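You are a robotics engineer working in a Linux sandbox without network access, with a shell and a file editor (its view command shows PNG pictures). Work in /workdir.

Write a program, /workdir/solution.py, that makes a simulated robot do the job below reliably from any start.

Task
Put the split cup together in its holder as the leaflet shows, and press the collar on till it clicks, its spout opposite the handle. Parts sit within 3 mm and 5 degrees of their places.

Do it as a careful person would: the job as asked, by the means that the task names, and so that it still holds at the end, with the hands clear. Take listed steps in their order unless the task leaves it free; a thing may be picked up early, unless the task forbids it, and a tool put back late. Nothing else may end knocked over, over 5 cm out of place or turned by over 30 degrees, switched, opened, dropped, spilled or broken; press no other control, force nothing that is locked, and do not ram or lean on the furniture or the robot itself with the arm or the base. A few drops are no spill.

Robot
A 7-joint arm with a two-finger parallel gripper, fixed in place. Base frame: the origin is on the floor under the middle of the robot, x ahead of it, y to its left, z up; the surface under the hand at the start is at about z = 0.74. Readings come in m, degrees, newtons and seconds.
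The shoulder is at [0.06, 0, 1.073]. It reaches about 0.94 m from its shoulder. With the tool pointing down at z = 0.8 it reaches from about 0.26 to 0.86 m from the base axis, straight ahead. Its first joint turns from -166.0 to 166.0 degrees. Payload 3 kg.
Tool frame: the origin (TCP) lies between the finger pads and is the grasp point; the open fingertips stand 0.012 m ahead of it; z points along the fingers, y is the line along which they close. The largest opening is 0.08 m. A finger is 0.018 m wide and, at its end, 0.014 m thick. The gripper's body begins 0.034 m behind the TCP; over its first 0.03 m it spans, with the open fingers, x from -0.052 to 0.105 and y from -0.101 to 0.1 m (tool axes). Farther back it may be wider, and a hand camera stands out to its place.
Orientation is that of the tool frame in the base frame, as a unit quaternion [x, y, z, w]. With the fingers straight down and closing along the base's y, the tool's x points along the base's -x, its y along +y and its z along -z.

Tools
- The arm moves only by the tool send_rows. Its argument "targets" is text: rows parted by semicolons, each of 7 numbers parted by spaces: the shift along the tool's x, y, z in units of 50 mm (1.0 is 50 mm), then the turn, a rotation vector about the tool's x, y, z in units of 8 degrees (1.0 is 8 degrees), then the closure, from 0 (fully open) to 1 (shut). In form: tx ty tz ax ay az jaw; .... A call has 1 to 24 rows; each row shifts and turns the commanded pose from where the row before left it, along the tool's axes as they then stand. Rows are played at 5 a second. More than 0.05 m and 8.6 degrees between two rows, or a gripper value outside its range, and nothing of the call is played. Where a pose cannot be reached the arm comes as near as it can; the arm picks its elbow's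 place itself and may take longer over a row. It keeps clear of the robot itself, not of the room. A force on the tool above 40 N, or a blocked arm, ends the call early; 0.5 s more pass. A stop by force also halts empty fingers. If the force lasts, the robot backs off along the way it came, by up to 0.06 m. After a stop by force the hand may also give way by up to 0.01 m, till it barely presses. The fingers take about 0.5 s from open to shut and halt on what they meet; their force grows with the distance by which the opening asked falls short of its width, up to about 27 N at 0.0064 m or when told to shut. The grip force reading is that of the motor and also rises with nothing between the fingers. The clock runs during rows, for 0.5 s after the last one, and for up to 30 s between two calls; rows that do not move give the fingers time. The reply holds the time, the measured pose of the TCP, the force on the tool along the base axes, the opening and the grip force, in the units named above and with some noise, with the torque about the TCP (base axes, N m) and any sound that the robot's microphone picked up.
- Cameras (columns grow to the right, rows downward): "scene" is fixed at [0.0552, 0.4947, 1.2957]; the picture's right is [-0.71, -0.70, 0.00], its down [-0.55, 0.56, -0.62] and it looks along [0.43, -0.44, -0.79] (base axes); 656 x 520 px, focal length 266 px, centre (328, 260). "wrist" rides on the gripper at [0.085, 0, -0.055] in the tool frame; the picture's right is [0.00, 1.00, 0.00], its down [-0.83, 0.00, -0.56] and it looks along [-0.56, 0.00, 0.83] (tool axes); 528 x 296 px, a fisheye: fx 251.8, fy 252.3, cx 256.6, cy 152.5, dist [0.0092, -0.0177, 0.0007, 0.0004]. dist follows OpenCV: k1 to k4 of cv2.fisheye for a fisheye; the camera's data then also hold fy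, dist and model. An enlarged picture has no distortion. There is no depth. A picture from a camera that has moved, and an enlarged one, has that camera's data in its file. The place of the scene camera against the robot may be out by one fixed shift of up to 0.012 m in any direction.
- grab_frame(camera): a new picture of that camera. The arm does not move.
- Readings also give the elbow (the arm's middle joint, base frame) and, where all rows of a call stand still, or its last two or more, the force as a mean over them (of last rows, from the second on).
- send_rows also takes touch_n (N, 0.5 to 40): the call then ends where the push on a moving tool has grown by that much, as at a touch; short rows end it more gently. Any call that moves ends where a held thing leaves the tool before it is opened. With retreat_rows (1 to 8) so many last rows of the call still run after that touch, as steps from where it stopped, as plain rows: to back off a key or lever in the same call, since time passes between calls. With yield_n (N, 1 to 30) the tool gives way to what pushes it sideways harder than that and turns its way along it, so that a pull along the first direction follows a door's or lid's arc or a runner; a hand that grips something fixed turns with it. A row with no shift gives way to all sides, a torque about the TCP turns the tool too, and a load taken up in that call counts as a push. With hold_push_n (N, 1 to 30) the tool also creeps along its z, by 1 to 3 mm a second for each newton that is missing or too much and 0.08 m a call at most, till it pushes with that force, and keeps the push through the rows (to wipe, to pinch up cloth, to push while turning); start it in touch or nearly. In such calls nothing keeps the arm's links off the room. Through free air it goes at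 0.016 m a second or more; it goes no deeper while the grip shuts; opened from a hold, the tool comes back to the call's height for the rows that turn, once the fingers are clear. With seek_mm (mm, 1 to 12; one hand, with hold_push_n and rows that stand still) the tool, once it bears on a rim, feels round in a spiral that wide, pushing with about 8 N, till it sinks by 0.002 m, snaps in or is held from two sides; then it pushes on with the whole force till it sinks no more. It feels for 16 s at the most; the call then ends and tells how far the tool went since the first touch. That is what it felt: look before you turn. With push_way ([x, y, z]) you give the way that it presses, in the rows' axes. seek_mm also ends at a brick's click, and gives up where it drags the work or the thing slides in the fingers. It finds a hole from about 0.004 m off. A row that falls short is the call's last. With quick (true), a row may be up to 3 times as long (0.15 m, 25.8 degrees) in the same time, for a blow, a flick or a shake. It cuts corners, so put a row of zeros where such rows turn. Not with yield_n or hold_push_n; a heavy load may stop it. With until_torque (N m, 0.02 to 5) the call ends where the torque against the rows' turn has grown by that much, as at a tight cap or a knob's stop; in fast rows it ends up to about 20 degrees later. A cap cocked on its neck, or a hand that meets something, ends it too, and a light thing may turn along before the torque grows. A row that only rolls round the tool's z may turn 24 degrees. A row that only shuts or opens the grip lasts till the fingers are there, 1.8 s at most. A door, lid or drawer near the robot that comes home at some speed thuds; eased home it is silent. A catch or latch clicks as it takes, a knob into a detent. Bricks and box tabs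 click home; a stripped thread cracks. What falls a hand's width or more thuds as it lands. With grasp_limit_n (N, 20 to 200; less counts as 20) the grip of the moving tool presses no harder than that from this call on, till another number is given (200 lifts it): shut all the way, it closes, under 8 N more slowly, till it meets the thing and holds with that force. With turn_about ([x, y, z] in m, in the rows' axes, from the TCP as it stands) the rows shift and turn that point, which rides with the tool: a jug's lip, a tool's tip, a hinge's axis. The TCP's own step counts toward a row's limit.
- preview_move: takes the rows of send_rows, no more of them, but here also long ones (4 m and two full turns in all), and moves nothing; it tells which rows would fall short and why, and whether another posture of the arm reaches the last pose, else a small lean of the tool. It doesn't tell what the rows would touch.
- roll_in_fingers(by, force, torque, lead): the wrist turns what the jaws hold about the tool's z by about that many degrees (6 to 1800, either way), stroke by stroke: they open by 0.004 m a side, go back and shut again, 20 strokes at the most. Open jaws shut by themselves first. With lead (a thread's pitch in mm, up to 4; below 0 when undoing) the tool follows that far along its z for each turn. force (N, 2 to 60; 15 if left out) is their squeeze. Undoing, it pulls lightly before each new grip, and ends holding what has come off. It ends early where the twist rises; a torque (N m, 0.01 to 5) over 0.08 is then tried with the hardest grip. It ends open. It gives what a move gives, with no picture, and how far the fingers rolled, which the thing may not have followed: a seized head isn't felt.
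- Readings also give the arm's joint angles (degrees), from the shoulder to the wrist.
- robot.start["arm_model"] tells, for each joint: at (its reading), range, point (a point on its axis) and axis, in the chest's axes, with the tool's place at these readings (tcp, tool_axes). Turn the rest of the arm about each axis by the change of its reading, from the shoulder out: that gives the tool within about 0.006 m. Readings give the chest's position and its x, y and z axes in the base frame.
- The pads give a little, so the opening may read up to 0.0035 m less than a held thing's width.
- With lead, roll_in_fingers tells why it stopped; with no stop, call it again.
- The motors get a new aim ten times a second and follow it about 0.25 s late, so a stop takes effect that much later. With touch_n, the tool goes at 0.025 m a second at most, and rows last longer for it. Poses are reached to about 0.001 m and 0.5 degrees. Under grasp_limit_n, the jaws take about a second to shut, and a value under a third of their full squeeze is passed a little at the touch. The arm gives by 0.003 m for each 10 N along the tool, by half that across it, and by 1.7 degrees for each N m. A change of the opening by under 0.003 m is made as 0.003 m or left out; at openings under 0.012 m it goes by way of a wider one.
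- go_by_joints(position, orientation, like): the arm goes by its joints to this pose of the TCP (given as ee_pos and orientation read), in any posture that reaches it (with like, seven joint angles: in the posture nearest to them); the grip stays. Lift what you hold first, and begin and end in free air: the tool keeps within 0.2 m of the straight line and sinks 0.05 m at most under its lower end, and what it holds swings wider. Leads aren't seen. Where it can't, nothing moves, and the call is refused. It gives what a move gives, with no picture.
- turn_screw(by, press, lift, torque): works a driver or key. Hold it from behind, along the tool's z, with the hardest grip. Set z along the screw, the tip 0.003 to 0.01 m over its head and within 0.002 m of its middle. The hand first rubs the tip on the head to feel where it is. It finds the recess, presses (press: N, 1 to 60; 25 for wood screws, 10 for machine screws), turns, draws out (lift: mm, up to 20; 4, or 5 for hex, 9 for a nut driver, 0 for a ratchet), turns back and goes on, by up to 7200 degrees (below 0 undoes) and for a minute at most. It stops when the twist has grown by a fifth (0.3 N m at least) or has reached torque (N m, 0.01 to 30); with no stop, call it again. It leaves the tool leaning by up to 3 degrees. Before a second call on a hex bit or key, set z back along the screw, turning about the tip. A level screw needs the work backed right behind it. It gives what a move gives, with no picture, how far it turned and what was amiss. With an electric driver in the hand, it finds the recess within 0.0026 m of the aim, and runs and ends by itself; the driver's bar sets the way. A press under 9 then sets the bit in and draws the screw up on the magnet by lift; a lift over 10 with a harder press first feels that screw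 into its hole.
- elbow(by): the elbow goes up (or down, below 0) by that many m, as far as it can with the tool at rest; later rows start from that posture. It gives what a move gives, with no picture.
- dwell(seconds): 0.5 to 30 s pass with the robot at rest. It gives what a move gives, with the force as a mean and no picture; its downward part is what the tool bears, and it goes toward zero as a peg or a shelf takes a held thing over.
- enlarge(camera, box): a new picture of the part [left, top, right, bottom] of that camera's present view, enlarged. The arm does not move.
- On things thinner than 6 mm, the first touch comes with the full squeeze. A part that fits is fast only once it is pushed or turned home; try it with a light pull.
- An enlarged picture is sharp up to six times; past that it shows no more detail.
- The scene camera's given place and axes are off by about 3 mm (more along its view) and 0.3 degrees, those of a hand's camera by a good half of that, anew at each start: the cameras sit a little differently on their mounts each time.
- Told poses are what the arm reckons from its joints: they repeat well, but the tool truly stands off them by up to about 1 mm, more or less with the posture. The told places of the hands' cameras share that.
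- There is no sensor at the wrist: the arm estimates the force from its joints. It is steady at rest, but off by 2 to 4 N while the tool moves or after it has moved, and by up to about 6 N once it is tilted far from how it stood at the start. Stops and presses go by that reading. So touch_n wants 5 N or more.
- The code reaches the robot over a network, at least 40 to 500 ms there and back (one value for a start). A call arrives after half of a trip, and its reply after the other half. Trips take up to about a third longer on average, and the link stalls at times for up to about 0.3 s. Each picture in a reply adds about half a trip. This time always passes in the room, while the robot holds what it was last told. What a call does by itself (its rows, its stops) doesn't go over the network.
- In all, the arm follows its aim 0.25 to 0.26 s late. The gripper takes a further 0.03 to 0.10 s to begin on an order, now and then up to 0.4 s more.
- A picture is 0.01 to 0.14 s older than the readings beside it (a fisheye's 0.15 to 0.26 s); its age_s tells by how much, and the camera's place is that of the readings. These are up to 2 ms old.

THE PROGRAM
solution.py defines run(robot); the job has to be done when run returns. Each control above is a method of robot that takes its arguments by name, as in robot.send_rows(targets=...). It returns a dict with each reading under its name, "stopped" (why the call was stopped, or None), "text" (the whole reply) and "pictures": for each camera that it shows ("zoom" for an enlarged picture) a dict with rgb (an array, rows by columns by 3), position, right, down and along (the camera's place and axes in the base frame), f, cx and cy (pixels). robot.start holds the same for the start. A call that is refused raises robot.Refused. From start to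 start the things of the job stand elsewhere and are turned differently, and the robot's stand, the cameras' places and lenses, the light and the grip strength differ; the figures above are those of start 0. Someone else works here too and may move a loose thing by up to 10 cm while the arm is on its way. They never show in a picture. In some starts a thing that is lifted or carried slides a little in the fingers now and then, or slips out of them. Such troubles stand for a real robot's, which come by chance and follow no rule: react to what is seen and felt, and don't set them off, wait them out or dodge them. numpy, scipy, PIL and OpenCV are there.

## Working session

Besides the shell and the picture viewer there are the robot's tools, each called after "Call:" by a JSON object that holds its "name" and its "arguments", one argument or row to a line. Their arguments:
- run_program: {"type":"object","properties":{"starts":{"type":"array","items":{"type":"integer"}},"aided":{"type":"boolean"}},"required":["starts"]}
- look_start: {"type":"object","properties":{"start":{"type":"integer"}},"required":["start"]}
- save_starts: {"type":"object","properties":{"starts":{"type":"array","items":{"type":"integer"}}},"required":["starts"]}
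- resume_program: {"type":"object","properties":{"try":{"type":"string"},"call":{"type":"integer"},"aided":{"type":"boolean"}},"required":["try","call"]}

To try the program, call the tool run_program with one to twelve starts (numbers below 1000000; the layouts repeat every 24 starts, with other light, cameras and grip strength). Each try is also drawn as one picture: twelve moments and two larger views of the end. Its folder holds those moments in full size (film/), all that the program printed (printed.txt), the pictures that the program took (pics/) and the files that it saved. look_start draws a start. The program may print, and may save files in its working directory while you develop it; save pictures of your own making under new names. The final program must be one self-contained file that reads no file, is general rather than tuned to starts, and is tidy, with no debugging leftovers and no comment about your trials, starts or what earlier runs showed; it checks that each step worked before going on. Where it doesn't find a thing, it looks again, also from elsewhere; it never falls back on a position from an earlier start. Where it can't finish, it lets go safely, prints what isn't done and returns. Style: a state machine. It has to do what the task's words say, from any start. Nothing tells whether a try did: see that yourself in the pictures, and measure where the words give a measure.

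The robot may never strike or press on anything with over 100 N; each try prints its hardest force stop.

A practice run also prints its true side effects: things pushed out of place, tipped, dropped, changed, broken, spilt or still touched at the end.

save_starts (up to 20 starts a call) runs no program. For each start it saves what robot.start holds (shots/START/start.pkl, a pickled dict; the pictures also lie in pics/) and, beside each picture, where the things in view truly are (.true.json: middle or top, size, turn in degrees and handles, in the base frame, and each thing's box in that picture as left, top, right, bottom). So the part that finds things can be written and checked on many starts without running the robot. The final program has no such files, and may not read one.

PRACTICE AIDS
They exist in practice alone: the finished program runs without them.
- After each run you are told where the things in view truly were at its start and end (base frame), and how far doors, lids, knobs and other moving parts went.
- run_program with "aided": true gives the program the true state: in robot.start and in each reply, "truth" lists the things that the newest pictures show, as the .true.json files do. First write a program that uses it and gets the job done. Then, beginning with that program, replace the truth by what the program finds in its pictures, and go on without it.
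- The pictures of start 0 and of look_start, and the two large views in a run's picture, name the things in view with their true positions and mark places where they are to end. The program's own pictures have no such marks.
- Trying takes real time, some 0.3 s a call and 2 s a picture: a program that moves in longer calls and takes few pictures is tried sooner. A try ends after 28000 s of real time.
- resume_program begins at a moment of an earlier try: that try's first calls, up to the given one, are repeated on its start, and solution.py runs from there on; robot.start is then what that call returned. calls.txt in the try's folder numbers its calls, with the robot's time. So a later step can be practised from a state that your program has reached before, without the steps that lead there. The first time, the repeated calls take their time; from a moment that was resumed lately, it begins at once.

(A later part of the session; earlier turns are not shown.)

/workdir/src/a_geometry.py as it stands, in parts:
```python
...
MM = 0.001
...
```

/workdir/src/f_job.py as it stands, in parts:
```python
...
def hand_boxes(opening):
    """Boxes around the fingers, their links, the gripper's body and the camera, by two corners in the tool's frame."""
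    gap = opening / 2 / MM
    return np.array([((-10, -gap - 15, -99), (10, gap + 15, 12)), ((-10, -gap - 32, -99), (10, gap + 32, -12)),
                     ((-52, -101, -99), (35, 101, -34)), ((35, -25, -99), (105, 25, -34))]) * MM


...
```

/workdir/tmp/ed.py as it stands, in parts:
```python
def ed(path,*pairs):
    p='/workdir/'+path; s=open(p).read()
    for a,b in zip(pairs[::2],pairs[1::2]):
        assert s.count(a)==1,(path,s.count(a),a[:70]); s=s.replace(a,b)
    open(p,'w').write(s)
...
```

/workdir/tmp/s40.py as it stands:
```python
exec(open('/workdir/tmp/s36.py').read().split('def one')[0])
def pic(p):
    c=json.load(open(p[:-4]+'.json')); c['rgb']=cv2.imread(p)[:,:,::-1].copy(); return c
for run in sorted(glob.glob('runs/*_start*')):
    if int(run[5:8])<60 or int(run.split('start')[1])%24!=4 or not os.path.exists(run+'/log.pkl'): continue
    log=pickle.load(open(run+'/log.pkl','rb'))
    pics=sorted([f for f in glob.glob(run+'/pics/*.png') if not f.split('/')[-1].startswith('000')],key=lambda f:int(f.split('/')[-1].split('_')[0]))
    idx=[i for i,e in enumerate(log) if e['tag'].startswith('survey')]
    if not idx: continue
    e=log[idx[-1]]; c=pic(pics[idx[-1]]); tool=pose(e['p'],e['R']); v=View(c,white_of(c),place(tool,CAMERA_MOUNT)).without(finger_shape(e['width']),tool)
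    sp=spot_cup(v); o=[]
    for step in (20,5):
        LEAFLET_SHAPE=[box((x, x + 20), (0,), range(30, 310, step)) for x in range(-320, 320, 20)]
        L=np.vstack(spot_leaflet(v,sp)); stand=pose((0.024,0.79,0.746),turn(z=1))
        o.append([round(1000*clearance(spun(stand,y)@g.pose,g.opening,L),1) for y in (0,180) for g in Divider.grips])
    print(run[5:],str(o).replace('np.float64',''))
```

```bash
cd /workdir && sed -n 298,485p src/f_job.py
```

```text
    def find(self):
        """Looks for the part from high above, from one place after another."""
        if self.part.astray or self.elusive:
            return self.search
        for beyond, left in self.LOOKOUTS:
            view = self.overview(beyond, left)
            for false in self.false_sightings[:-1]:
                view = view.without(false.rest.shape, false.pose)
            self.sighting = self.sight_part(view)
            if self.sighting and self.sighting.score > 0.4:
                return self.approach
        self.false_sightings = []
        return self.search

    def obstacles(self):
        """Points on what stands in the hand's way: the cup, its holder, the parts fitted so far and the leaflet."""
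        holder = [point for point in HOLDER_SHAPE[0] if length(point[:2]) > 53 * MM]
        fitted = [place(part.seat, part.marks()) for part in self.done]
        cup = np.vstack([*CUP_RIM, *SLOT_BLOCK, *holder, *fitted])
        return np.vstack([place(self.cup, cup), *self.leaflet])

    def drawbacks(self, plan):
        """What speaks against a plan, want of room aside."""
        take, put = plan.take, plan.put
        failures = sum(length(change_between(take, tool)) < 6 for tool in self.failed_grips)
        way = length(change_between(take, self.arm.tool))
        return strain(take) + strain(put) + plan.grip.drawback + 2 * failures + way / 300

    def reachable(self, plan):
        """Whether the arm, from its present posture, would get to both ends of a plan."""
        take, put = plan.tool, within_reach(plan.put)
        way = [self.arm.aim, take, at_height(take, HOVER_Z), at_height(put, HOVER_Z), put]
        legs = [path_between(start, end, 1) for start, end in zip(way, way[1:])]
        return self.arm.can_go(*(step for leg in legs for step in reversed(leg[::-10])))

    def plans(self, stand, grips):
        """The plans for fitting the part; first the one that is easiest for the arm and has most room for the hand."""
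        part, obstacles = self.part, self.obstacles()

        def cost(plan):
            room = clearance(plan.tool, plan.grip.opening, obstacles)
            return self.drawbacks(plan) + 400 * max(0.012 - room, 0) + 1000 * max(-room, 0)

        seat = self.cup @ part.seat
        return sorted((Plan(spun(stand, yaw), grip, seat) for grip in grips for yaw in part.alike), key=cost)

    def approach(self):
        """Hovers over the part and looks closely, till it is where the hand expects it."""
        arm, part, last = self.arm, self.part, self.sighting
        self.plan = first = self.plans(last.upright, part.grips)[0]
        arm.opening = first.grip.opening
        arm.travel(first.hover)
        self.sighting = self.sight_part(arm.look(part.shape, last.pose, 0.025), last.middle)
        if not self.sighting or self.sighting.score < 0.55:
            part.astray = len(self.false_sightings) == 2
            self.false_sightings.append(last)
            self.failed_grips.append(first.take)
            return self.find
        if isinstance(part, Divider):
            self.slot = self.sighting.upright
        self.plan = self.plans(self.sighting.upright, part.grips)[0]
        self.too_far = tilt_of(within_reach(self.plan.put)) > 8 and not self.visits[self.set_down]
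        if self.elusive:
            return self.search
        miss = change_between(first.hover, self.plan.hover)
        return self.approach if length(miss[:3]) > 12 or length(miss[3:]) > 12 else self.grasp

    def holding(self):
        """Whether the fingers stand as far apart as the part is wide."""
        return -3 * MM < self.arm.width - self.plan.grip.width < 1.3 * MM and self.arm.width > 0.8 * MM

    def let_go(self):
        """Opens the fingers and draws them back."""
        self.hold = None
        self.arm.set_opening(self.plan.grip.opening)
        self.arm.go(advanced(self.arm.aim, -0.03))
        self.arm.rise(HOVER_Z)

    def grasp(self):
        """Lowers the open fingers around the part, unless they touch something on the way."""
        arm, tool = self.arm, self.plan.tool
        arm.opening = self.plan.grip.opening
        arm.go(advanced(tool, min(tool[2, 3] - HOVER_Z + 0.01, -0.03)))
        arm.go(tool, step=0.005, touch=TOUCH_N)
        return self.pinch if arm.tool[2, 3] < tool[2, 3] + 2.5 * MM else self.back_off

    def close_on_part(self):
        """Shuts the fingers. Tells whether they hold the part."""
        self.hold = self.plan.grip.squeezed(inverse(self.arm.tool) @ self.plan.stand)
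        self.arm.set_opening(0)
        return self.holding()

    def pinch(self):
        """Shuts the fingers, and makes sure that they hold the part as planned."""
        part = self.part
        if not self.close_on_part() or self.measure_hold(part.grip_spread, part.grip_spread, GRIP_ERRORS) < 0.25:
            return self.back_off
        self.hold = self.plan.grip.squeezed(self.hold)
        part.astray = True
        return self.lift

    def back_off(self):
        """Leaves a grip that didn't work, so that another is tried."""
        self.failed_grips.append(self.plan.take)
        self.let_go()
        return self.find

    def measure_hold(self, spread, wider_spread, shifts):
        """Measures the part in the fingers, where it may be off by one of the shifts. Tells how well it showed."""
        arm, part = self.arm, self.part
        corners = np.vstack(part.shape)
        view = arm.look([corners, corners - 0.025 * UP], arm.tool @ self.hold, 0.006)
        twisted = [part.fit_held(view, arm.tool @ spun(self.hold, yaw), spread, 2.5) for yaw in part.twists]
        slid = [part.fit_held(view, arm.tool @ shifted(self.hold, shift), wider_spread, 3) for shift in shifts]
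        (found, support), elsewhere = (max(fits, key=lambda one: one[1]) for fits in (twisted, slid))
        if elsewhere[1] > support + 0.08:
            found, support = elsewhere
        if support > LEAST_SUPPORT:
            self.hold = part.settled(inverse(arm.tool) @ found, self.plan.grip)
        return support

    def measure_slide(self):
        return self.measure_hold(self.part.held_spread, self.part.slid_spread, SLIDES) > LEAST_SUPPORT

    def measure_elsewhere(self):
        """Measures the held part a quarter turn round the cup, where nothing of its own colour may lie behind it."""
        here, middle = self.arm.aim, self.cup[:3, 3]
        quarter = np.copysign(90, azimuth(middle) + np.mean(EASY_YAWS) - yaw_and_tilt(here)[0])
        self.arm.go(shifted(turned_about(here, turn(z=quarter), middle), 0.02 * UP))
        shows = self.measure_slide()
        self.arm.go(at_height(here, max(here[2, 3], self.carry_height())))
        return shows

    def carry_height(self):
        """The tool's height at which the held part is clear of the cup and of the other parts."""
        lowest = place(self.arm.tool @ self.hold, np.vstack(self.part.shape))[:, 2].min()
        return self.arm.tool[2, 3] + RIM_Z + CARRY_GAP - lowest

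    def lift(self):
        """Lifts the part, and checks that it has come along and hasn't slid too far."""
        self.arm.go(advanced(self.arm.aim, -0.025), step=0.008)
        self.arm.rise(self.carry_height())
        self.measure_slide()
        if not self.holding():
            return self.recover
        return self.align if self.part.overlap(self.hold) > self.part.least_overlap else self.put_back

    def put_down(self, where):
        """Lowers the held part till it rests at a pose, and lets go."""
        tool = within_reach(where @ inverse(self.hold), where[:3, 3])
        self.arm.rise(self.carry_height())
        self.arm.go(at_height(tool, max(self.carry_height(), tool[2, 3] + 0.03)))
        self.arm.go(shifted(tool, 0.03 * UP), step=0.01, touch=TOUCH_N)
        self.arm.go(shifted(tool, -1 * MM * UP), step=0.002, touch=TOUCH_N, pressing=True)
        self.arm.go(shifted(self.arm.tool, 0.5 * MM * UP))
        self.let_go()

    def put_back(self):
        """Sets a part that is badly held down where it stood, to take it anew."""
        self.put_down(self.plan.stand)
        return self.find

    # -------- a part that has gone astray

    def at_cup(self, point):
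        """Whether a point lies in or over the cup."""
        return length((point - self.cup[:3, 3])[:2]) < 53 * MM

    def stray_spots(self, view):
        """Where the part's colour shows, other than on parts that stand as they should; in the cup first."""
        part, view, middle = self.part, self.apart(view), self.cup[:3, 3]
        for other in self.done:
            view = view.without(other.shape, self.cup @ other.seat) if other.name == part.name else view
        in_cup = view.share(part.colour, view.draw(CUP_BODY, self.cup)[0] * ~view.hidden) > 0.03
        view = view.without(CUP_BODY, self.cup)
        tidy = part.sight(view) if isinstance(part, Divider) else None
        if tidy and tidy.score > 0.75:
            view = view.without(part.shape, tidy.pose)
        spots = [view.on_level(pixel, BLOCK_Z) for pixel in patches(view, part.colour, part.least_stray_area, 0.15)]
        return [middle - 0.01 * UP] * in_cup + sorted(spots, key=lambda spot: length(spot - middle))

    def study(self, spot):
        """Close views of a spot from three sides, without the cup where it stands in the way."""
        views, frame, middle = [], [box((-65, 65), (-65, 65), (-20, 30))], self.cup[:3, 3]
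        for yaw in azimuth(spot) + np.array([-90, 0, 100]):
            self.arm.travel(downward((*(spot - 0.02 * heading(yaw))[:2], RIM_Z + 0.1), yaw))
            view = self.apart(self.arm.look(frame, pose(spot)))
```

```bash
cd /workdir && cat src/d_arm.py && cat dev/tail.py && cat tmp/s41.py | head -40
```

```text
# ---------------------------------------------------------------- the arm

SHOULDER = np.array([0.06, 0.0, 1.073])
CAMERA_MOUNT = np.array([0.085, 0.0, -0.055])
FINGERS_DOWN = np.diag([-1.0, 1.0, -1.0])
EASY_YAWS = (-97, 178)
FULL_OPENING = 0.08
FINGERTIP = 0.012


def azimuth(point):
    """The yaw at which a point lies from the shoulder."""
    return bearing(point - SHOULDER)


def downward(position, yaw):
    """The tool with its fingers straight down and its camera looking along a yaw."""
    return pose(position, turn(z=yaw) @ FINGERS_DOWN)


def yaw_and_tilt(tool):
    """The tool's yaw, counted within the wrist's range, and its tilt as a rotation vector."""
    back = -tool[:3, 2]
    axis = np.cross(UP, back)
    tilt = axis / max(length(axis), 1e-9) * angle_between(UP, back)
    return wrap(bearing(-turn(*-tilt) @ tool[:3, 0]), azimuth(tool[:3, 3]) + 45), tilt


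def tilt_of(tool):
    return angle_between(tool[:3, 2], -UP)


def awkwardness(tool):
    """By how much the tool's yaw lies outside the range that the wrist takes with ease."""
    yaw = yaw_and_tilt(tool)[0] - azimuth(tool[:3, 3])
    return abs(yaw - np.clip(yaw, *EASY_YAWS))


def spare_reach(tool):
    """How far the wrist stays short of the stretched arm's length."""
    flange = tool[:3, 3] - 0.2104 * tool[:3, 2] - SHOULDER
    along = flange @ tool[:3, 2]
    return 0.7193 - np.hypot(along, length(flange - along * tool[:3, 2]) - 0.088)


def wrist_bend(tool):
    """The angle between forearm and fingers with the elbow up. Where there is none left, the arm twists itself."""
    outward = heading(azimuth(tool[:3, 3]))
    wrist = tool[:3, 3] - 0.2104 * tool[:3, 2] - 0.088 * outward - SHOULDER
    fold = np.arccos(min((0.393 ** 2 + length(wrist) ** 2 - 0.327 ** 2) / (2 * 0.393 * length(wrist)), 1))
    return angle_between(wrist, -UP) - 12 - np.degrees(fold + np.arctan2(tool[:3, 2] @ outward, -tool[2, 2]))


def strain(tool):
    """What speaks against a pose of the tool for the arm's sake."""
    spare = spare_reach(tool)
    return awkwardness(tool) / 5 + max(12 - wrist_bend(tool), 0) / 5 + max(0.01 - spare, 0) * 100 - spare


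def within_reach(tool, pivot=None, stroke=0.0):
    """The tool, leaned outward about a pivot just so far that the arm reaches it and a stroke beyond."""
    pivot = tool[:3, 3] if pivot is None else pivot
    for lean in np.arange(0, 40, 0.25):
        leaned = turned_about(tool, turn(*heading(azimuth(pivot) - 90) * lean), pivot)
        if spare_reach(advanced(leaned, stroke)) > 0.004:
            break
    return leaned


def advanced(tool, by):
    """The tool moved along its fingers."""
    return shifted(tool, by * tool[:3, 2])


def at_height(tool, z):
    return shifted(tool, (z - tool[2, 3]) * UP)


def path_between(start, target, step):
    """Poses along a straight line, with the wrist turning the way that keeps it within its range."""
    ends = np.array([np.r_[tool[:3, 3], np.hstack(yaw_and_tilt(tool))] for tool in (start, target)])
    way = ends[1] - ends[0]
    count = int(max(length(way[:3]) / step, (abs(way[3]) + length(way[4:])) / 7)) + 1
    return [turned_about(downward(row[:3], row[3]), turn(*row[4:]), row[:3])
            for row in np.linspace(*ends, count + 1)[1:]]


class Mishap(Exception):
    """A move ended early: the arm was blocked or fell short, or what it held left the fingers."""


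class Arm:
    """Moves the tool to poses of the base frame, and takes pictures with the wrist camera."""

    def __init__(self, robot):
        self.robot, self.heard = robot, ""
        self.read(robot.start)
        self.aim, self.opening, self.mount, self.fell_short = self.tool, FULL_OPENING, CAMERA_MOUNT, False
        self.white = white_of(robot.start["pictures"]["wrist"])
        self.first_view, self.first_tool = View(robot.start["pictures"]["wrist"], self.white), self.tool

    def read(self, reply):
        self.tool = pose(reply["ee_pos"], Rotation.from_quat(reply["orientation"]).as_matrix())
        self.width, self.joints, self.force = reply["width"], reply["joint angles"], length(reply["contact_force"])
        self.heard += str(reply.get("heard") or "")

    def rows(self, poses):
        """The text of the rows that lead from the last aim through these poses."""
        steps = [change_between(before, after) for before, after in zip([self.aim, *poses], poses)]
        rows = [[*step[:3] / 50, *step[3:] / 8, 1 - self.opening / FULL_OPENING] for step in steps]
        return "; ".join(" ".join(f"{x:.5f}" for x in row) for row in rows)

    def play(self, poses, touch=None):
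        """Plays a row for each pose. Tells whether a touch of the given force ended them."""
        guard = {"touch_n": touch} if touch else {}
        for first in range(0, len(poses), 24):
            batch = poses[first:first + 24]
            reply = self.robot.send_rows(targets=self.rows(batch), **guard)
            self.read(reply)
            self.fell_short = not reply["stopped"] and length(change_between(batch[-1], self.tool)) > 20
            stopped = "fell short" if self.fell_short else reply["stopped"] or ""
            self.aim = self.tool if stopped else batch[-1]
            if "as much as was asked" in stopped:
                return True
            if stopped:
                raise Mishap(stopped)
        return False

    def go(self, target, step=0.03, touch=None, pressing=False):
        """Moves straight to a pose and stands still. Tells whether a touch ended the move."""
        target = within_reach(target)
        touched = self.play([*path_between(self.aim, target, step), target], touch)
        if not touched and not pressing:
            # Rows are steps from the last aim, so what is known of that aim is kept true to the readings.
            miss = change_between(self.aim, self.tool)
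            self.aim = moved(self.aim, miss * (0.4 if length(miss[:3]) < 1.5 else 1))
        return touched

    def draw_along(self, by, push):
        """Moves sideways and all the while presses down on what the fingertips touch."""
        poses = [shifted(self.aim, by * share) for share in np.linspace(0, 1, 24)]
        self.read(self.robot.send_rows(targets=self.rows(poses), hold_push_n=push))
        self.aim = self.tool

    def can_go(self, *targets):
        """Whether the arm would reach these poses, one after the other."""
        return "fall short" not in self.robot.preview_move(targets=self.rows(targets))["text"]

    def unwind(self, target):
        """Takes the posture in which the arm stands in one upright plane at a pose, if there is a way to it."""
        position, orientation = target[:3, 3], Rotation.from_matrix(target[:3, :3]).as_quat()
        ahead = azimuth(position)
        plane = [ahead, -10, 0, 130, 0, 60, ahead - yaw_and_tilt(target)[0]]
        with suppress(self.robot.Refused):
            self.read(self.robot.go_by_joints(position=position.tolist(), orientation=orientation.tolist(), like=plane))
            self.aim = self.tool

    def lift_elbow(self):
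        """Takes the elbow as high as it goes with the tool at rest."""
        with suppress(self.robot.Refused):
            self.read(self.robot.elbow(by=0.3))

    def rise(self, z):
        if self.aim[2, 3] < z - 0.005:
            self.go(at_height(self.aim, z))

    def get_clear(self, z):
        """Rises to a height. An arm that has come up against the robot's own body is freed by its joints."""
        with suppress(Mishap):
            self.rise(z)
        here = self.tool[:3, 3]
        if self.fell_short or here[2] < z - 0.01:
            distance, side = np.clip(length((here - SHOULDER)[:2]), 0.42, 0.72), np.clip(azimuth(here), -105, 105)
            free = downward(SHOULDER + distance * heading(side), yaw_and_tilt(self.tool)[0])
            self.unwind(at_height(free, max(here[2], z + 0.05)))

    def travel(self, target):
        """Goes to a pose by way of a height at which the hand is clear of the work."""
        self.rise(min(target[2, 3], RIM_Z + 0.08))
        self.go(target)

    def set_opening(self, opening):
        self.opening = opening
        self.play([self.aim] * 2)

    def picture(self, points=None, margin=0.0):
        """The wrist camera's whole picture, or the enlarged part of it that holds the points and a margin."""
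        if points is None:
            return self.robot.grab_frame(camera="wrist")["pictures"]["wrist"]
        points = place(self.first_tool @ inverse(self.tool), points)
        pixels, border = self.first_view.project(points), margin * self.first_view.scale(points.mean(0))
        size = np.array(self.first_view.size[::-1])
        low = np.clip(pixels.min(0) - border, 0, size - 40)
        high = np.clip(pixels.max(0) + border, low + 40, size)
        return self.robot.enlarge(camera="wrist", box=[int(x) for x in (*low, *high)])["pictures"]["zoom"]

    def look(self, solids=None, frame=None, margin=0.01):
        """A view of everything, or a close one of solids that stand at a pose."""
        picture = self.picture() if solids is None else self.picture(place(frame, np.vstack(solids)), margin)
        return View(picture, self.white, place(self.tool, self.mount)).without(finger_shape(self.width), self.tool)


# ======== dev logging (not part of the final program)
import io as _io, contextlib as _cl, pickle as _pk, traceback as _tb
_LOG=[]; _ST=dict(state='',job=None,t=0,truth=None,n=0)
np.set_printoptions(precision=2,suppress=True,linewidth=200)
def _r(x,k=2): return np.round(np.asarray(x,float),k).tolist()
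class _Robot:
    def __init__(s,r): s.r=r; s.start=r.start; s.Refused=r.Refused
    def __getattr__(s,name):
        def call(**k):
            try: rep=getattr(s.r,name)(**k)
            except s.Refused as e: print('   REFUSED',name,e); raise
            _ST['n']+=1; _ST['t']=rep.get('time',_ST['t']); _ST['rep']=rep if 'ee_pos' in rep else _ST.get('rep')
            if rep.get('heard'): print('   HEARD',rep['heard'],rep.get('contact_force'))
            if rep.get('stopped') and 'as much as was asked' not in rep['stopped']: print('   STOP',rep['stopped'],rep['ee_pos'],rep['contact_force'])
            if name in('grab_frame','enlarge'):
                j=_ST['job']; a=j.arm; _ST['truth']=rep.get('truth')
                _LOG.append(dict(n=_ST['n'],cam=k['camera'] if name=='grab_frame' else 'zoom',tag=_ST['state'],p=a.tool[:3,3].copy(),R=a.tool[:3,:3].copy(),width=a.width,truth=rep.get('truth'),time=_ST['t'],mount=a.mount.copy(),white=a.white.copy(),cup=j.cup,hold=j.hold))
            return rep
        return call
def _wrap_state(name):
    f=getattr(Job,name)
    def g(self):
        _ST['state']=name+' '+(self.part.name if self.todo else ''); q=self.arm.joints; print('%s #%d t%.0f'%(_ST['state'],_ST['n'],_ST['t']),*(['Q',q] if abs(q[2])>45 else []))
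        r=f(self)
        if name in('gauge','inspect') and self.cup is not None: print('   cup',_r(self.cup[:2,3]*1000,1),_r(bearing(self.cup[:3,0])),'mount',_r((self.arm.mount-CAMERA_MOUNT)*1000,1))
        if name=='size_up' and self.plan: print('   plan',_r(self.plan.grip.pose[:3,3]*1000,0),'w',self.plan.grip.width,'tilt',_r(angle_between(-UP,self.plan.tool[:3,2]),0),'goal',_r(self.plan.goal[:3,3]*1000,0))
        if name in('find','approach','search') and self.sighting and not (name=='find' and r==self.search): print('   sight',"t%.0f n%.0f"%(angle_between(UP,self.sighting.pose[:3,2]),angle_between(UP,self.sighting.pose[:3,1])),_r(self.sighting.middle*1000,0),_r(bearing(self.sighting.pose[:3,0]),0),_r(self.sighting.score))
        if name=='approach' and self.plan: print('   grip',_r(self.plan.grip.pose[:3,3]*1000,0),_r(bearing(-self.plan.grip.pose[:3,0]),0),'lean',_r(angle_between(-UP,self.plan.tool[:3,2]),1))
        if name in('pinch','lift','align') and self.hold is not None: print('   hold',_r(change_between(inverse(self.plan.grip.pose),self.hold),1),'w',self.arm.width,'sup',_r(_ST.get('sup',0)),'ov',_r(self.part.overlap(self.hold)*1000,1))
        return r
    g.__name__=name; setattr(Job,name,g)
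for _n in 'get_ready survey gauge inspect find approach grasp lift put_back align insert push_home press recover give_up finish pinch back_off size_up drag set_down scoop search salvage stand_up check_spout'.split():
    if hasattr(Job,_n): _wrap_state(_n)
_fit=fit
def fit(*a,**k):
    r=_fit(*a,**k)
    if a[2] is not None: _ST.setdefault('sups',[]).append(r[1]); _ST['sup']=max(_ST['sups'])
    return r
_look=Arm.look
def _look2(self,*a,**k):
    _ST['sups']=[]; return _look(self,*a,**k)
Arm.look=_look2
_go=Arm.go
def _go2(self,target,*a,**k):
    r=_go(self,target,*a,**k); j=_ST['job']; d=change_between(within_reach(target),self.tool)
    if _ST['state'].startswith('insert') and j.hold is not None and k.get('touch'):
        m=place(inverse(j.cup@j.part.seat)@self.tool@j.hold,j.part.mouth)-j.part.mouth-j.part.travel*UP
        print('   mouth',_r(m*1000,1),'touch' if r else '',_r(change_between(j.cup@j.part.seat,self.tool@j.hold)[3:],1))
    elif r: print('   touch',_r(d[:3],1),_ST['rep']['contact_force'])
    elif not k.get('pressing') and length(d[:3])>3: print('   OFF',_r(d,1),_ST['rep']['joint angles'])
    return r
Arm.go=_go2
def run(robot):
    b=_io.StringIO()
    try:
        with _cl.redirect_stdout(b):
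            _ST['job']=j=Job(_Robot(robot)); j.run(); print('END t%.0f calls %d'%(_ST['t'],_ST['n']))
    except Exception: b.write(_tb.format_exc())
    finally: open('out.txt','w').write(b.getvalue()); _pk.dump(_LOG,open('log.pkl','wb')); print(*b.getvalue().splitlines()[-2:])
_can=Arm.can_go
def _can2(self,*t):
    r=_can(self,*t)
    if not r: print('   cannot go')
    return r
Arm.can_go=_can2
import os
exec(open('/workdir/tmp/s28.py').read().split("def build")[0])
BL={0:(.33,.479,-53),1:(.013,.742,-9),2:(.511,.552,-17),3:(.428,.556,-22),4:(.025,.726,1),5:(.003,.492,0),8:(-.012,.771,-4),9:(.517,.553,-80),10:(.093,.645,3),11:(.34,.494,-10),12:(.119,.618,2),13:(.027,.681,-35),14:(.395,.481,-35),15:(.528,.564,-8),16:(.765,.132,-96),17:(.352,.501,-46),18:(.42,.479,-15),19:(.417,.528,-34),20:(-.003,.677,6),21:(.381,.556,-43),22:(.371,.417,-21),23:(.034,.681,29)}
def true_block(run):
    k=int(re.search(r'start(\d+)',run).group(1))%24
    return pose((*BL[k][:2],TABLE_Z),turn(z=BL[k][2])) if k in BL else None
def one(run):
    B=true_block(run)
    if B is None: return
    with contextlib.redirect_stdout(io.StringIO()) as b: L=load(run)
    if b.getvalue(): return
    E=[e for e in L if e['tag'].startswith('find handle')]
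    if not E: return
    e=E[0]; v=getview(run,e); top=v.draw([box((-36,36),(-76,76),(22,))],B)[0]>0; m=v.draw([box((-40,40),(-80,80),(0,22))],B)[0]
    band=(grown(m,14)>grown(m,4))
    f=lambda mask:np.r_[np.percentile(v.hsv[...,0][mask],[25,50,75]),np.median(v.hsv[...,1][mask]),np.median(v.hsv[...,2][mask])]
    return run[5:],np.r_[f(top),f(band),v.share(BROWN,top),v.share(BARE_WOOD,top),v.share(BROWN,band),v.share(BARE_WOOD,band)]
if __name__=='__main__':
    runs=[r for r in sorted(glob.glob('runs/*_start*')) if int(r[5:8])>=40 and os.path.exists(r+'/log.pkl')]
    with Pool() as p: R=[r for r in p.map(one,runs,4) if r]
    a=np.array([r[1] for r in R]); np.set_printoptions(suppress=True,linewidth=200); print(len(R)); print(np.round(np.percentile(a,[0,2,10,50,90,98,100],axis=0),2))
```

```bash
cd /workdir && cat src/e_parts.py
```

```text
# ---------------------------------------------------------------- the parts

MISSING, ENTERED, SEATED = "missing", "entered", "seated"
HOVER_Z = RIM_Z + 0.05


@dataclass
class Grip:
    """A way to hold a part."""
    pose: np.ndarray        # of the tool, in the part's frame
    width: float            # of the part there
    opening: float          # of the fingers around it
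    drawback: float = 0.0

    def squeezed(self, hold):
        """A part's pose in the tool once the fingers have centred it and laid its faces flat to their own."""
        faces = hold @ self.pose
        twist = turn(*np.degrees(np.cross(faces[:3, 1], (0, 1, 0))))
        return shifted(turned_about(hold, twist, faces[:3, 3]), np.array([0, -faces[1, 3], 0]))


@dataclass
class Plan:
    """How a part is to be moved: where it is, the grip on it, and where it goes."""
    stand: np.ndarray
    grip: Grip
    goal: np.ndarray

    @property
    def take(self):
        """The tool's pose as it takes the part."""
        return self.stand @ self.grip.pose

    @property
    def put(self):
        """The tool's pose as it lets go."""
        return self.goal @ self.grip.pose

    @property
    def tool(self):
        """The pose for taking the part, leaned where the arm needs that."""
        return within_reach(self.take)

    @property
    def hover(self):
        """From where the part gets a last close look."""
        return downward((*self.tool[:2, 3], HOVER_Z), yaw_and_tilt(self.tool)[0])


class Part:
    """A part of the cup. Its seat is a pose in the cup's frame."""
    name: str
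    colour: tuple
    shape: list
    held_shape: list        # what shows of it in its colour between the fingers
    least_area: float       # of its patch in a picture,
    least_stray_area: float  # and of one that is worth a close look after a slip
    rest: Rest              # as it is laid out
    grips: list             # by which it can be fitted
    seat: np.ndarray
    height: float
    least_overlap: float    # with the fingers, for it to be carried on
    mouth: np.ndarray       # the point of it that enters first
    travel: float           # from entering to its seat
    least_depth: float      # before it may be let go
    play: float             # with which it enters
    grip_spread: tuple      # of its pose: as it is gripped,
    held_spread: tuple      # as it is carried,
    slid_spread: tuple      # and after sliding in the fingers
    lookalikes: list        # turns about its middle that change its look but little
    alike = (0,)            # yaws that leave it the same
    twists = (0,)           # yaws by which it may slide round in the fingers
    astray = False          # whether it may lie anyhow, after a slip

    def sight(self, view, expected=None):
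        """The best sighting of the part as it is laid out, or None; of two alike, the one near where it is expected."""
        def distance(sighting):
            return 0 if expected is None else length((sighting.middle - expected)[:2])

        def merit(sighting):
            return sighting.score - 4 * np.clip(distance(sighting), 0.015, 0.06)

        def best_from(seeds):
            rough = [sighting for seed in seeds for sighting in match(view, self.colour, self.rest, seed)[:3]]
            return [refined([view], self.colour, self.rest, sighting.pose)
                    for sighting in sorted(rough, key=merit)[-6:] if sighting.score > 0.2]

        found = best_from(patches(view, self.colour, self.least_area))
        again = ([max(found, key=merit).middle] if found else []) + ([] if expected is None else [expected])
        found += best_from(map(view.project, again))
        if found and expected is not None:
            best, nearest = max(found, key=merit), min(found, key=distance)
            guesses = self.close_guesses(best.pose) + self.close_guesses(nearest.pose)
            found = [refined([view], self.colour, rest, guess) for rest, guess in guesses]
        return max(found, key=merit, default=None)

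    def close_guesses(self, rough):
        """What a rough pose may turn out to be from close above."""
        return [(self.rest, rough)]

    def sight_anyhow(self, views, spot, likely=()):
        """The best sighting of the part near a spot, however it lies; some poses may be more likely than others."""
        anyhow = replace(self.rest, shape=self.shape, spread=(8, 8, 8, 15, 15, 15))

        def merit(sighting):
            return sum(sighting.score + refined([view], self.colour, anyhow, sighting.pose).score for view in views)

        def best_of(guesses):
            return max((refined(views, self.colour, anyhow, guess) for guess in guesses), key=merit)

        likely = sorted(likely, key=lambda one: sum(agreement(view, self.shape, self.colour, one) for view in views))
        found = best_of(tumbled_poses(views, self.shape, self.colour, spot)[:24:3] + likely[-8:])
        middle = pose(middle_of(self.shape))
        found = best_of([found.pose @ middle @ pose(rotation=flip) @ inverse(middle) for flip in self.lookalikes])
        tidy = refined(views, self.colour, self.rest, self.rest.at(found.middle, bearing(found.pose[:3, 0])))
        return tidy if tidy.score > found.score - 0.05 else found

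    def rescues(self, stand, cup, spot):
        """Plans that take the part from where it has fallen to a bare spot or onto the cup, nearer to being fitted."""
        raise NotImplementedError

    def marks(self):
        """Points on the part that the hand has to stay clear of."""
        return np.vstack(self.shape)

    def deepest(self, hold):
        """How far the part is led in while it is held."""
        return self.travel + 2 * MM

    def fit_held(self, view, guess, spread, reach):
        """The part's pose between the fingers, and how well the picture bears it out."""
        return fit([view], self.held_shape, self.colour, guess, spread, reach)

    def settled(self, hold, grip):
        """A measured hold, put right where the fingers fix it better than a picture does."""
        return hold

    def overlap(self, hold):
        """How far the fingers reach down the part."""
        return self.height - place(inverse(hold), (0, 0, FINGERTIP))[2]

    def seating(self, view, cup, felt=False):
        """Whether the part is missing, has entered or is seated, by a picture and by whether it was felt to be home."""
        raise NotImplementedError


class Divider(Part):
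    """A plate that stands in the slotted block, and slides down one of the cup's five slots."""
    height, least_overlap = 58 * MM, 8 * MM
    mouth, travel, least_depth, play = np.zeros(3), 58 * MM, 8 * MM, 0.6 * MM
    least_area, least_stray_area, alike = 1.2e-4, 2.4e-4, (0, 180)
    grips = [Grip(downward((0, 0, z * MM), 180), 3 * MM, 12 * MM, risk) for z, risk in ((40, 0), (48, 0.5), (53, 2.5))]
    lookalikes = [turn(), turn(y=180)]
    grip_spread, held_spread, slid_spread = (2, 1, .05, 2, .1, 1), (.05, 1, .5, 1, .05, 1), (.05, 1, 5, 1, .05, 1)

    def __init__(self, kind, colour, size, slot):
        self.name, self.colour, self.size, self.shape = f"{kind} divider", colour, size, divider_shape(size)
        self.seat = pose((0, slot * 17 * MM, -58 * MM))
        self.top = box((-size / 2, size / 2), (-1.5, 1.5), (58,))
        self.held_shape = [self.top, box((size / 2,), (-1.5, 1.5), (3, 58))]
        above_block = [box((-size / 2, size / 2), (-1.5, 1.5), (16, 58))]
        self.rest = Rest(above_block, np.eye(3), BLOCK_Z, range(0, 180, 3), (5, 5, 0.1, 1.5, 0.1, 8))

    def close_guesses(self, rough):
        return [(replace(self.rest, shape=shape), spun(rough, yaw) @ pose((x * MM, 0, 0)))
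                for shape in (self.shape, self.held_shape) for yaw in self.alike for x in (0, -6, 6)]

    def fallen_into(self, cup):
        """Poses in which it tends to come to rest in the cup."""
        rests = [Rest(self.shape, turn(y=-slope) @ turn(x=90), CUP_FLOOR_Z) for slope in (40, 80)]
        aslant = [rest.at(cup[:3, 3] + aside * MM * heading(yaw), yaw)
                  for rest, aside, yaw in itertools.product(rests, (0, 6, 14), range(0, 360, 10))]
        wedges = np.random.default_rng(0).uniform((-20, -38, -20, -20, -25, 0), (20, 38, 20, 20, 25, 180), (1200, 6))
        centred = pose(-middle_of(self.shape))
        return aslant + [cup @ pose(np.array(middle) * MM, turn(z=yaw) @ turn(x=lean) @ turn(y=roll)) @ centred
                         for *middle, yaw, lean, roll in wedges]

    def edge_grips(self):
        """Grips across the plate's height: square to one face, or aslant at an end."""
        face = pose(middle_of(self.shape), turn(x=-90))
        spots = [(x, 0, 10.5) for x in (0, -20, 20)] + [(end * (self.size / 2 - 3), end * 40, 6) for end in (1, -1)]
        for (x, swing, back), yaw in itertools.product(spots, (0, 180)):
            tool = face @ pose((x * MM, 0, 0), turn(y=swing)) @ downward(back * MM * UP, yaw)
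            yield Grip(tool, 58 * MM, 70 * MM, abs(x) / 40 + abs(swing) / 20)

    def face_grips(self):
        """Grips on the plate's faces, all round its border."""
        half = self.size / 2
        borders = ((0, 29, half), (90, half, 29), (180, 29, half), (270, half, 29))
        for (side, reach, span), along, lean in itertools.product(borders, (-1, 0, 1), (-30, 0, 30)):
            tip = pose(np.array([along * (span - 12), 0, reach - 13]) * MM, turn(y=lean))
            tool = pose(middle_of(self.shape), turn(y=side)) @ tip @ downward(FINGERTIP * UP, 0)
            yield Grip(tool, 3 * MM, 13 * MM, 1 + abs(along) / 4)

    def levelled(self, stand):
        """A pose that is nearly flat, made quite so: fingers that lean at all would miss one of the thin edges."""
        middle, normal = place(stand, middle_of(self.shape)), stand[:3, 1] * np.sign(stand[2, 1])
        if abs(stand[2, 1]) < np.cos(np.radians(6)):
            return stand
        flat = turned_about(stand, turn(*np.degrees(np.cross(normal, UP))), middle)
        return shifted(flat, max(TABLE_Z + 1.5 * MM - middle[2], 0) * UP)

    @staticmethod
    def raised(flat):
        """The pose to which it is scooped up from lying flat on the cup."""
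        return shifted(flat @ pose(rotation=turn(x=-52)), 6 * MM * UP)

    def rescues(self, stand, cup, spot):
        """Taken by its edges it goes flat onto the cup, jutting out; taken by its faces it is tipped onto the table."""
        def scooping(flat):
            return min(strain(spun(self.raised(flat), yaw) @ self.grips[1].pose) for yaw in self.alike)

        on_cup = min((cup @ pose((17 * heading(side) + 1.5 * UP) * MM, turn(z=side + 90) @ turn(x=90))
                      for side in (45, -45)), key=scooping)
        for face in (spun(self.levelled(stand), yaw) for yaw in self.alike):
            for grip in self.edge_grips():
                yield Plan(face, grip, on_cup)
            for grip in self.face_grips():
                tipped = turn(x=25) @ FINGERS_DOWN @ grip.pose[:3, :3].T
                yield Plan(face, grip, Rest(self.shape, tipped, TABLE_Z).at(spot, azimuth(spot)))

    def marks(self):
        half = self.size / 2
        return np.array([(x, 0, z) for x in np.linspace(-half, half, 11) for z in np.linspace(0, 58, 7)]) * MM

    def deepest(self, hold):
        return self.height - self.overlap(hold) - 2 * MM

    def fit_held(self, view, guess, spread, reach):
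        """Its long edges look alike wherever it is held, so its colour also has to end at its lower corner."""
        found, support = super().fit_held(view, guess, spread, reach)
        within, beyond = (view.draw([box((self.size / 2,), (-1, 1), zs)], found)[0] for zs in ((4.5, 8), (-2, 1.5)))
        return found, (2 * support + view.share(self.colour, within) - view.share(self.colour, beyond)) / 3

    def settled(self, hold, grip):
        return grip.squeezed(hold)

    def seating(self, view, cup, felt=False):
        millimetre, inside = view.scale(cup[:3, 3]) * MM, view.draw(CUP_BODY, cup)[0]
        frames = [shifted(cup @ self.seat, rise * MM * UP) for rise in range(0, 50, 2)]
        tops = [view.draw([self.top], frame)[0] for frame in frames]
        bodies = [grown(view.draw(self.shape, frame)[0], round(1.5 * millimetre)) for frame in frames]
        bands = [inside * (grown(top, round(5 * millimetre)) > body) for top, body in zip(tops, bodies)]
        in_slot = [view.share(self.colour, top) > 0.25 and view.share(self.colour, band) < 0.12
                   for top, band in zip(tops, bands)]
        may_jut = max(view.share(self.colour, top > bodies[0]) for top in tops[2:]) > 0.15
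        if in_slot[0] and (felt or not may_jut):
            return SEATED
        return ENTERED if any(in_slot) and not felt else MISSING


class Handle(Part):
    """Its key slides down the slot on the outside of the cup."""
    name, colour, least_area, least_stray_area = "handle", PURPLE, 3e-4, 1.2e-4
    shape = held_shape = HANDLE_SHAPE
    rest = Rest(shape, np.eye(3), TABLE_Z)
    lookalikes = [turn(), turn(z=180)]
    seat = pose((77.15 * MM, 0, -41.5 * MM))
    height, least_overlap = 32 * MM, 7 * MM
    mouth, travel, least_depth, play = np.array([-21.25 * MM, 0, 0]), 33 * MM, 8 * MM, 0.3 * MM
    grips = [Grip(downward((1 * MM, 0, z * MM), yaw), 13.6 * MM, 32 * MM, (z - 20) / 10 + (180 - yaw) / 500)
             for z in (20, 28, 36) for yaw in (180, 0)]
    grip_spread, held_spread, slid_spread = (2, .5, .05, 1, .1, 1), (.1, .3, .2, .3, .1, .3), (.5, .5, 5, 1, 1, 1)

    def rescues(self, stand, cup, spot):
        """It is taken across any of its sides and left on its feet, else on its side, else just turned round."""
        sides = [((0, 0, 22), turn(z=90), 45.5), ((14, 0, 22), turn(), 13.6), ((0, 0, 26), turn(), 13.6),
                 ((17.5, 0, 16), turn(x=90), 31.7), ((-17, 0, 16), turn(x=90), 32)]
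        swings = np.arange(0, 360, 22.5)
        # Let go at a slant, it drops the rest of the way onto its feet or its side.
        aims = [(turn(x=roll), 0) for roll in (0, 12, -12)] + [(turn(y=25), 1), (turn(y=-25), 1)]
        aims += [(turn(x=roll), 5) for roll in (90, -90, 105, -105, 120, -120)] + [(stand[:3, :3], 10)]
        for (point, across, width), swing, yaw, back in itertools.product(sides, swings, (0, 180), (0, 9)):
            tool = pose(np.array(point) * MM, across @ turn(y=swing)) @ downward(back * MM * UP, yaw)
            for rotation, drawback in aims if tilt_of(stand @ tool) < 50 else []:
                tilt = tilt_of(pose(rotation=rotation) @ tool)
                grip = Grip(tool, width * MM, (width + 16) * MM, drawback + tilt / 40 + back / 18)
                for way in range(0, 360, 30) if tilt < 58 else []:
                    goal = Rest(self.shape, rotation, TABLE_Z).at(spot, way)
                    if length(change_between(stand, goal)[3:]) > 55:
                        yield Plan(stand, grip, goal)

    def on_cup(self, view, cup):
        """Its pose in the slot, and how well the picture bears it out."""
        guesses = [shifted(cup @ self.seat, rise * MM * UP) for rise in (0, 10, 20)]
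        return best_fit(view, self.shape[2:], self.colour, guesses, (.5, 2, 5, 1, 1, 2))

    def seating(self, view, cup, felt=False):
        return MISSING if self.on_cup(view, cup)[1] < 0.5 else SEATED if felt else ENTERED


class Collar(Part):
    """It goes over the rim with its tab over the handle's slot, which puts its spout opposite the handle."""
    name, colour, least_area, least_stray_area = "collar", PURPLE, 1e-3, 2e-3
    shape = held_shape = COLLAR_SHAPE
    rest = Rest(shape, np.eye(3), TABLE_Z)
    lookalikes = [turn(z=yaw) @ turn(x=flip) for yaw in range(0, 360, 20) for flip in (0, 180)]
    twists = (0, -3, 3, -6, 6, -9, 9)
    seat = pose((0, 0, -7.5 * MM))
    height, least_overlap = 23.7 * MM, 7.5 * MM
    mouth, travel, least_depth, play = np.zeros(3), 7.5 * MM, 4 * MM, 0.4 * MM
    grips = [Grip(downward((55.25 * heading(angle) + 24.7 * UP) * MM, angle + side), 3 * MM, 16 * MM)
             for angle in range(-140, 141, 10) for side in (90, -90)]
    grip_spread, held_spread, slid_spread = (2, 2, .5, 2, 2, 2), (1, 1, 1, 1.5, 1.5, 1.5), (2, 2, 5, 3, 3, 2)

    def rescues(self, stand, cup, spot):
        return [Plan(stand, grip, self.rest.at(spot, bearing(stand[:3, 0]))) for grip in self.grips]

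    def on_cup(self, view, cup, yaws=(0,)):
        """Its pose on the rim, near one of these yaws, and how well the picture bears it out."""
        guesses = [spun(cup @ self.seat, yaw) for yaw in yaws]
        return best_fit(view, self.shape, self.colour, guesses, (1, 1, 2, 2, 2, 3), 4)

    def seating(self, view, cup, felt=False):
        found, support = self.on_cup(view, cup)
        miss = change_between(cup @ self.seat, found)
        in_place = support > 0.6 and length(miss[:3]) < 3 and length(miss[3:5]) < 4
        return MISSING if not in_place else SEATED if felt else ENTERED


def parts_in_order():
    """The parts in the order of the leaflet."""
    return [Divider("long", RED, 99, 0), Divider("medium", TEAL, 92, 1), Divider("medium", TEAL, 92, -1),
            Divider("short", YELLOW, 69, 2), Divider("short", YELLOW, 69, -2), Handle(), Collar()]
```

```bash
cd /workdir && cp -r src src_v11b && cd tmp && python3 - <<'P'
from ed import ed
ed('src/f_job.py', '''    """Boxes around the fingers, their links, the gripper's body and the camera, by two corners in the tool's frame."""
    gap = opening / 2 / MM
    return np.array([((-10, -gap - 15, -99), (10, gap + 15, 12)), ((-10, -gap - 32, -99), (10, gap + 32, -12)),
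                     ((-52, -101, -99), (35, 101, -34)), ((35, -25, -99), (105, 25, -34))]) * MM
''', '''    """Boxes around the hand, each by two corners in the tool's frame."""
    gap = opening / 2 / MM
    fingers = [((-10, -gap - 15, -99), (10, gap + 15, 12)), ((-11, -gap - 30, -99), (11, gap + 30, -14))]
    body = [((-25, -101, -99), (25, 101, -34)), ((-33, -101, -99), (33, 101, -56)), ((-52, -22, -99), (0, 22, -38))]
    camera = [((70, -22, -99), (105, 22, -42)), ((0, -15, -99), (105, 15, -60))]
    return np.array(fingers + body + camera) * MM
''')
P
cd /workdir && dev/build.sh && sed -i 's/j.around=A=Surroundings(np.vstack(\[j.obstacles(),\*r\[.loose.\]\]),\[over,\*views\],j.sighting,j.cup,j.slot)/j.around=A=Surroundings(np.vstack([j.obstacles(),*r["loose"]]),[over,*views],j.sighting,j.cup,spot_block(over.without(CUP_BODY+HOLDER_SHAPE,j.cup),j.slot))/' tmp/s45.py && grep -n "Surroundings" tmp/s45.py && time python3 tmp/s45.py && python3 tmp/s40.py
```

```text
1908 solution.py
13:    j.around=A=Surroundings(np.vstack([j.obstacles(),*r["loose"]]),[over,*views],j.sighting,j.cup,spot_block(over.without(CUP_BODY+HOLDER_SHAPE,j.cup),j.slot))
runs/079_start28 0 12
runs/082_start62 0 12
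runs/076_start26 0 12
runs/079_start26 0 12
runs/082_start37 0 12
runs/082_start65 0 14
runs/110_start483 0 13
runs/110_start483 0 13
runs/110_start475 0 12
runs/079_start31 0 12
runs/082_start70 0 7
runs/100_start461 0 12
runs/079_start25 0 12
runs/079_start37 0 12
runs/082_start49 0 12
runs/098_start438 0 12
runs/110_start483 0 13
runs/110_start483 0 12
runs/110_start484 0 12
060_start172 [[(-1.8), (-1.8), (-1.8), (-1.8), (-1.8), (-1.8)], [(-6.6), (-2.9), (-1.8), (-6.6), (-2.9), (-1.8)]]
061_start316 [[(1.9), (1.9), (1.9), (1.9), (1.9), (1.9)], [(-3.0), (-0.5), (1.9), (-3.0), (-0.5), (1.9)]]
074_start4 [[(-1.4), (-1.4), (-1.4), (-1.4), (-1.4), (-1.4)], [(-6.4), (-2.9), (-1.4), (-6.4), (-2.9), (-1.4)]]
079_start28 [[(-2.7), (-2.7), (-2.3), (-2.7), (-2.7), (-2.3)], [(-6.6), (-2.9), (-2.3), (-6.6), (-2.9), (-2.3)]]
083_start52 [[(1.1), (1.1), (1.1), (1.1), (1.1), (1.1)], [(-2.3), (0.4), (1.1), (-2.3), (0.4), (1.1)]]
098_start436 [[(-2.7), (-2.7), (-2.3), (-2.7), (-2.7), (-2.3)], [(-6.6), (-2.9), (-2.3), (-6.6), (-2.9), (-2.3)]]
100_start460 [[(1.9), (1.9), (1.9), (1.9), (1.9), (1.9)], [(-3.1), (-0.6), (1.9), (-3.1), (-0.6), (1.9)]]
105_start436 [[(-2.6), (-2.6), (-2.3), (-2.6), (-2.6), (-2.3)], [(-6.6), (-2.9), (-2.3), (-6.6), (-2.9), (-2.3)]]
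105_start460 [[(1.4), (1.4), (1.4), (1.4), (1.4), (1.4)], [(-3.5), (-1.0), (1.4), (-3.5), (-1.0), (1.4)]]
110_start484 [[(-2.8), (-2.8), (-2.3), (-2.8), (-2.8), (-2.3)], [(-6.6), (-2.9), (-2.4), (-6.6), (-2.9), (-2.4)]]
110_start508 [[(2.1), (4.3), (4.3), (2.1), (4.3), (4.3)], [(-2.3), (1.4), (2.1), (-2.3), (1.4), (2.1)]]
real	2m7.569s
user	3m53.995s
sys	0m0.428s
```

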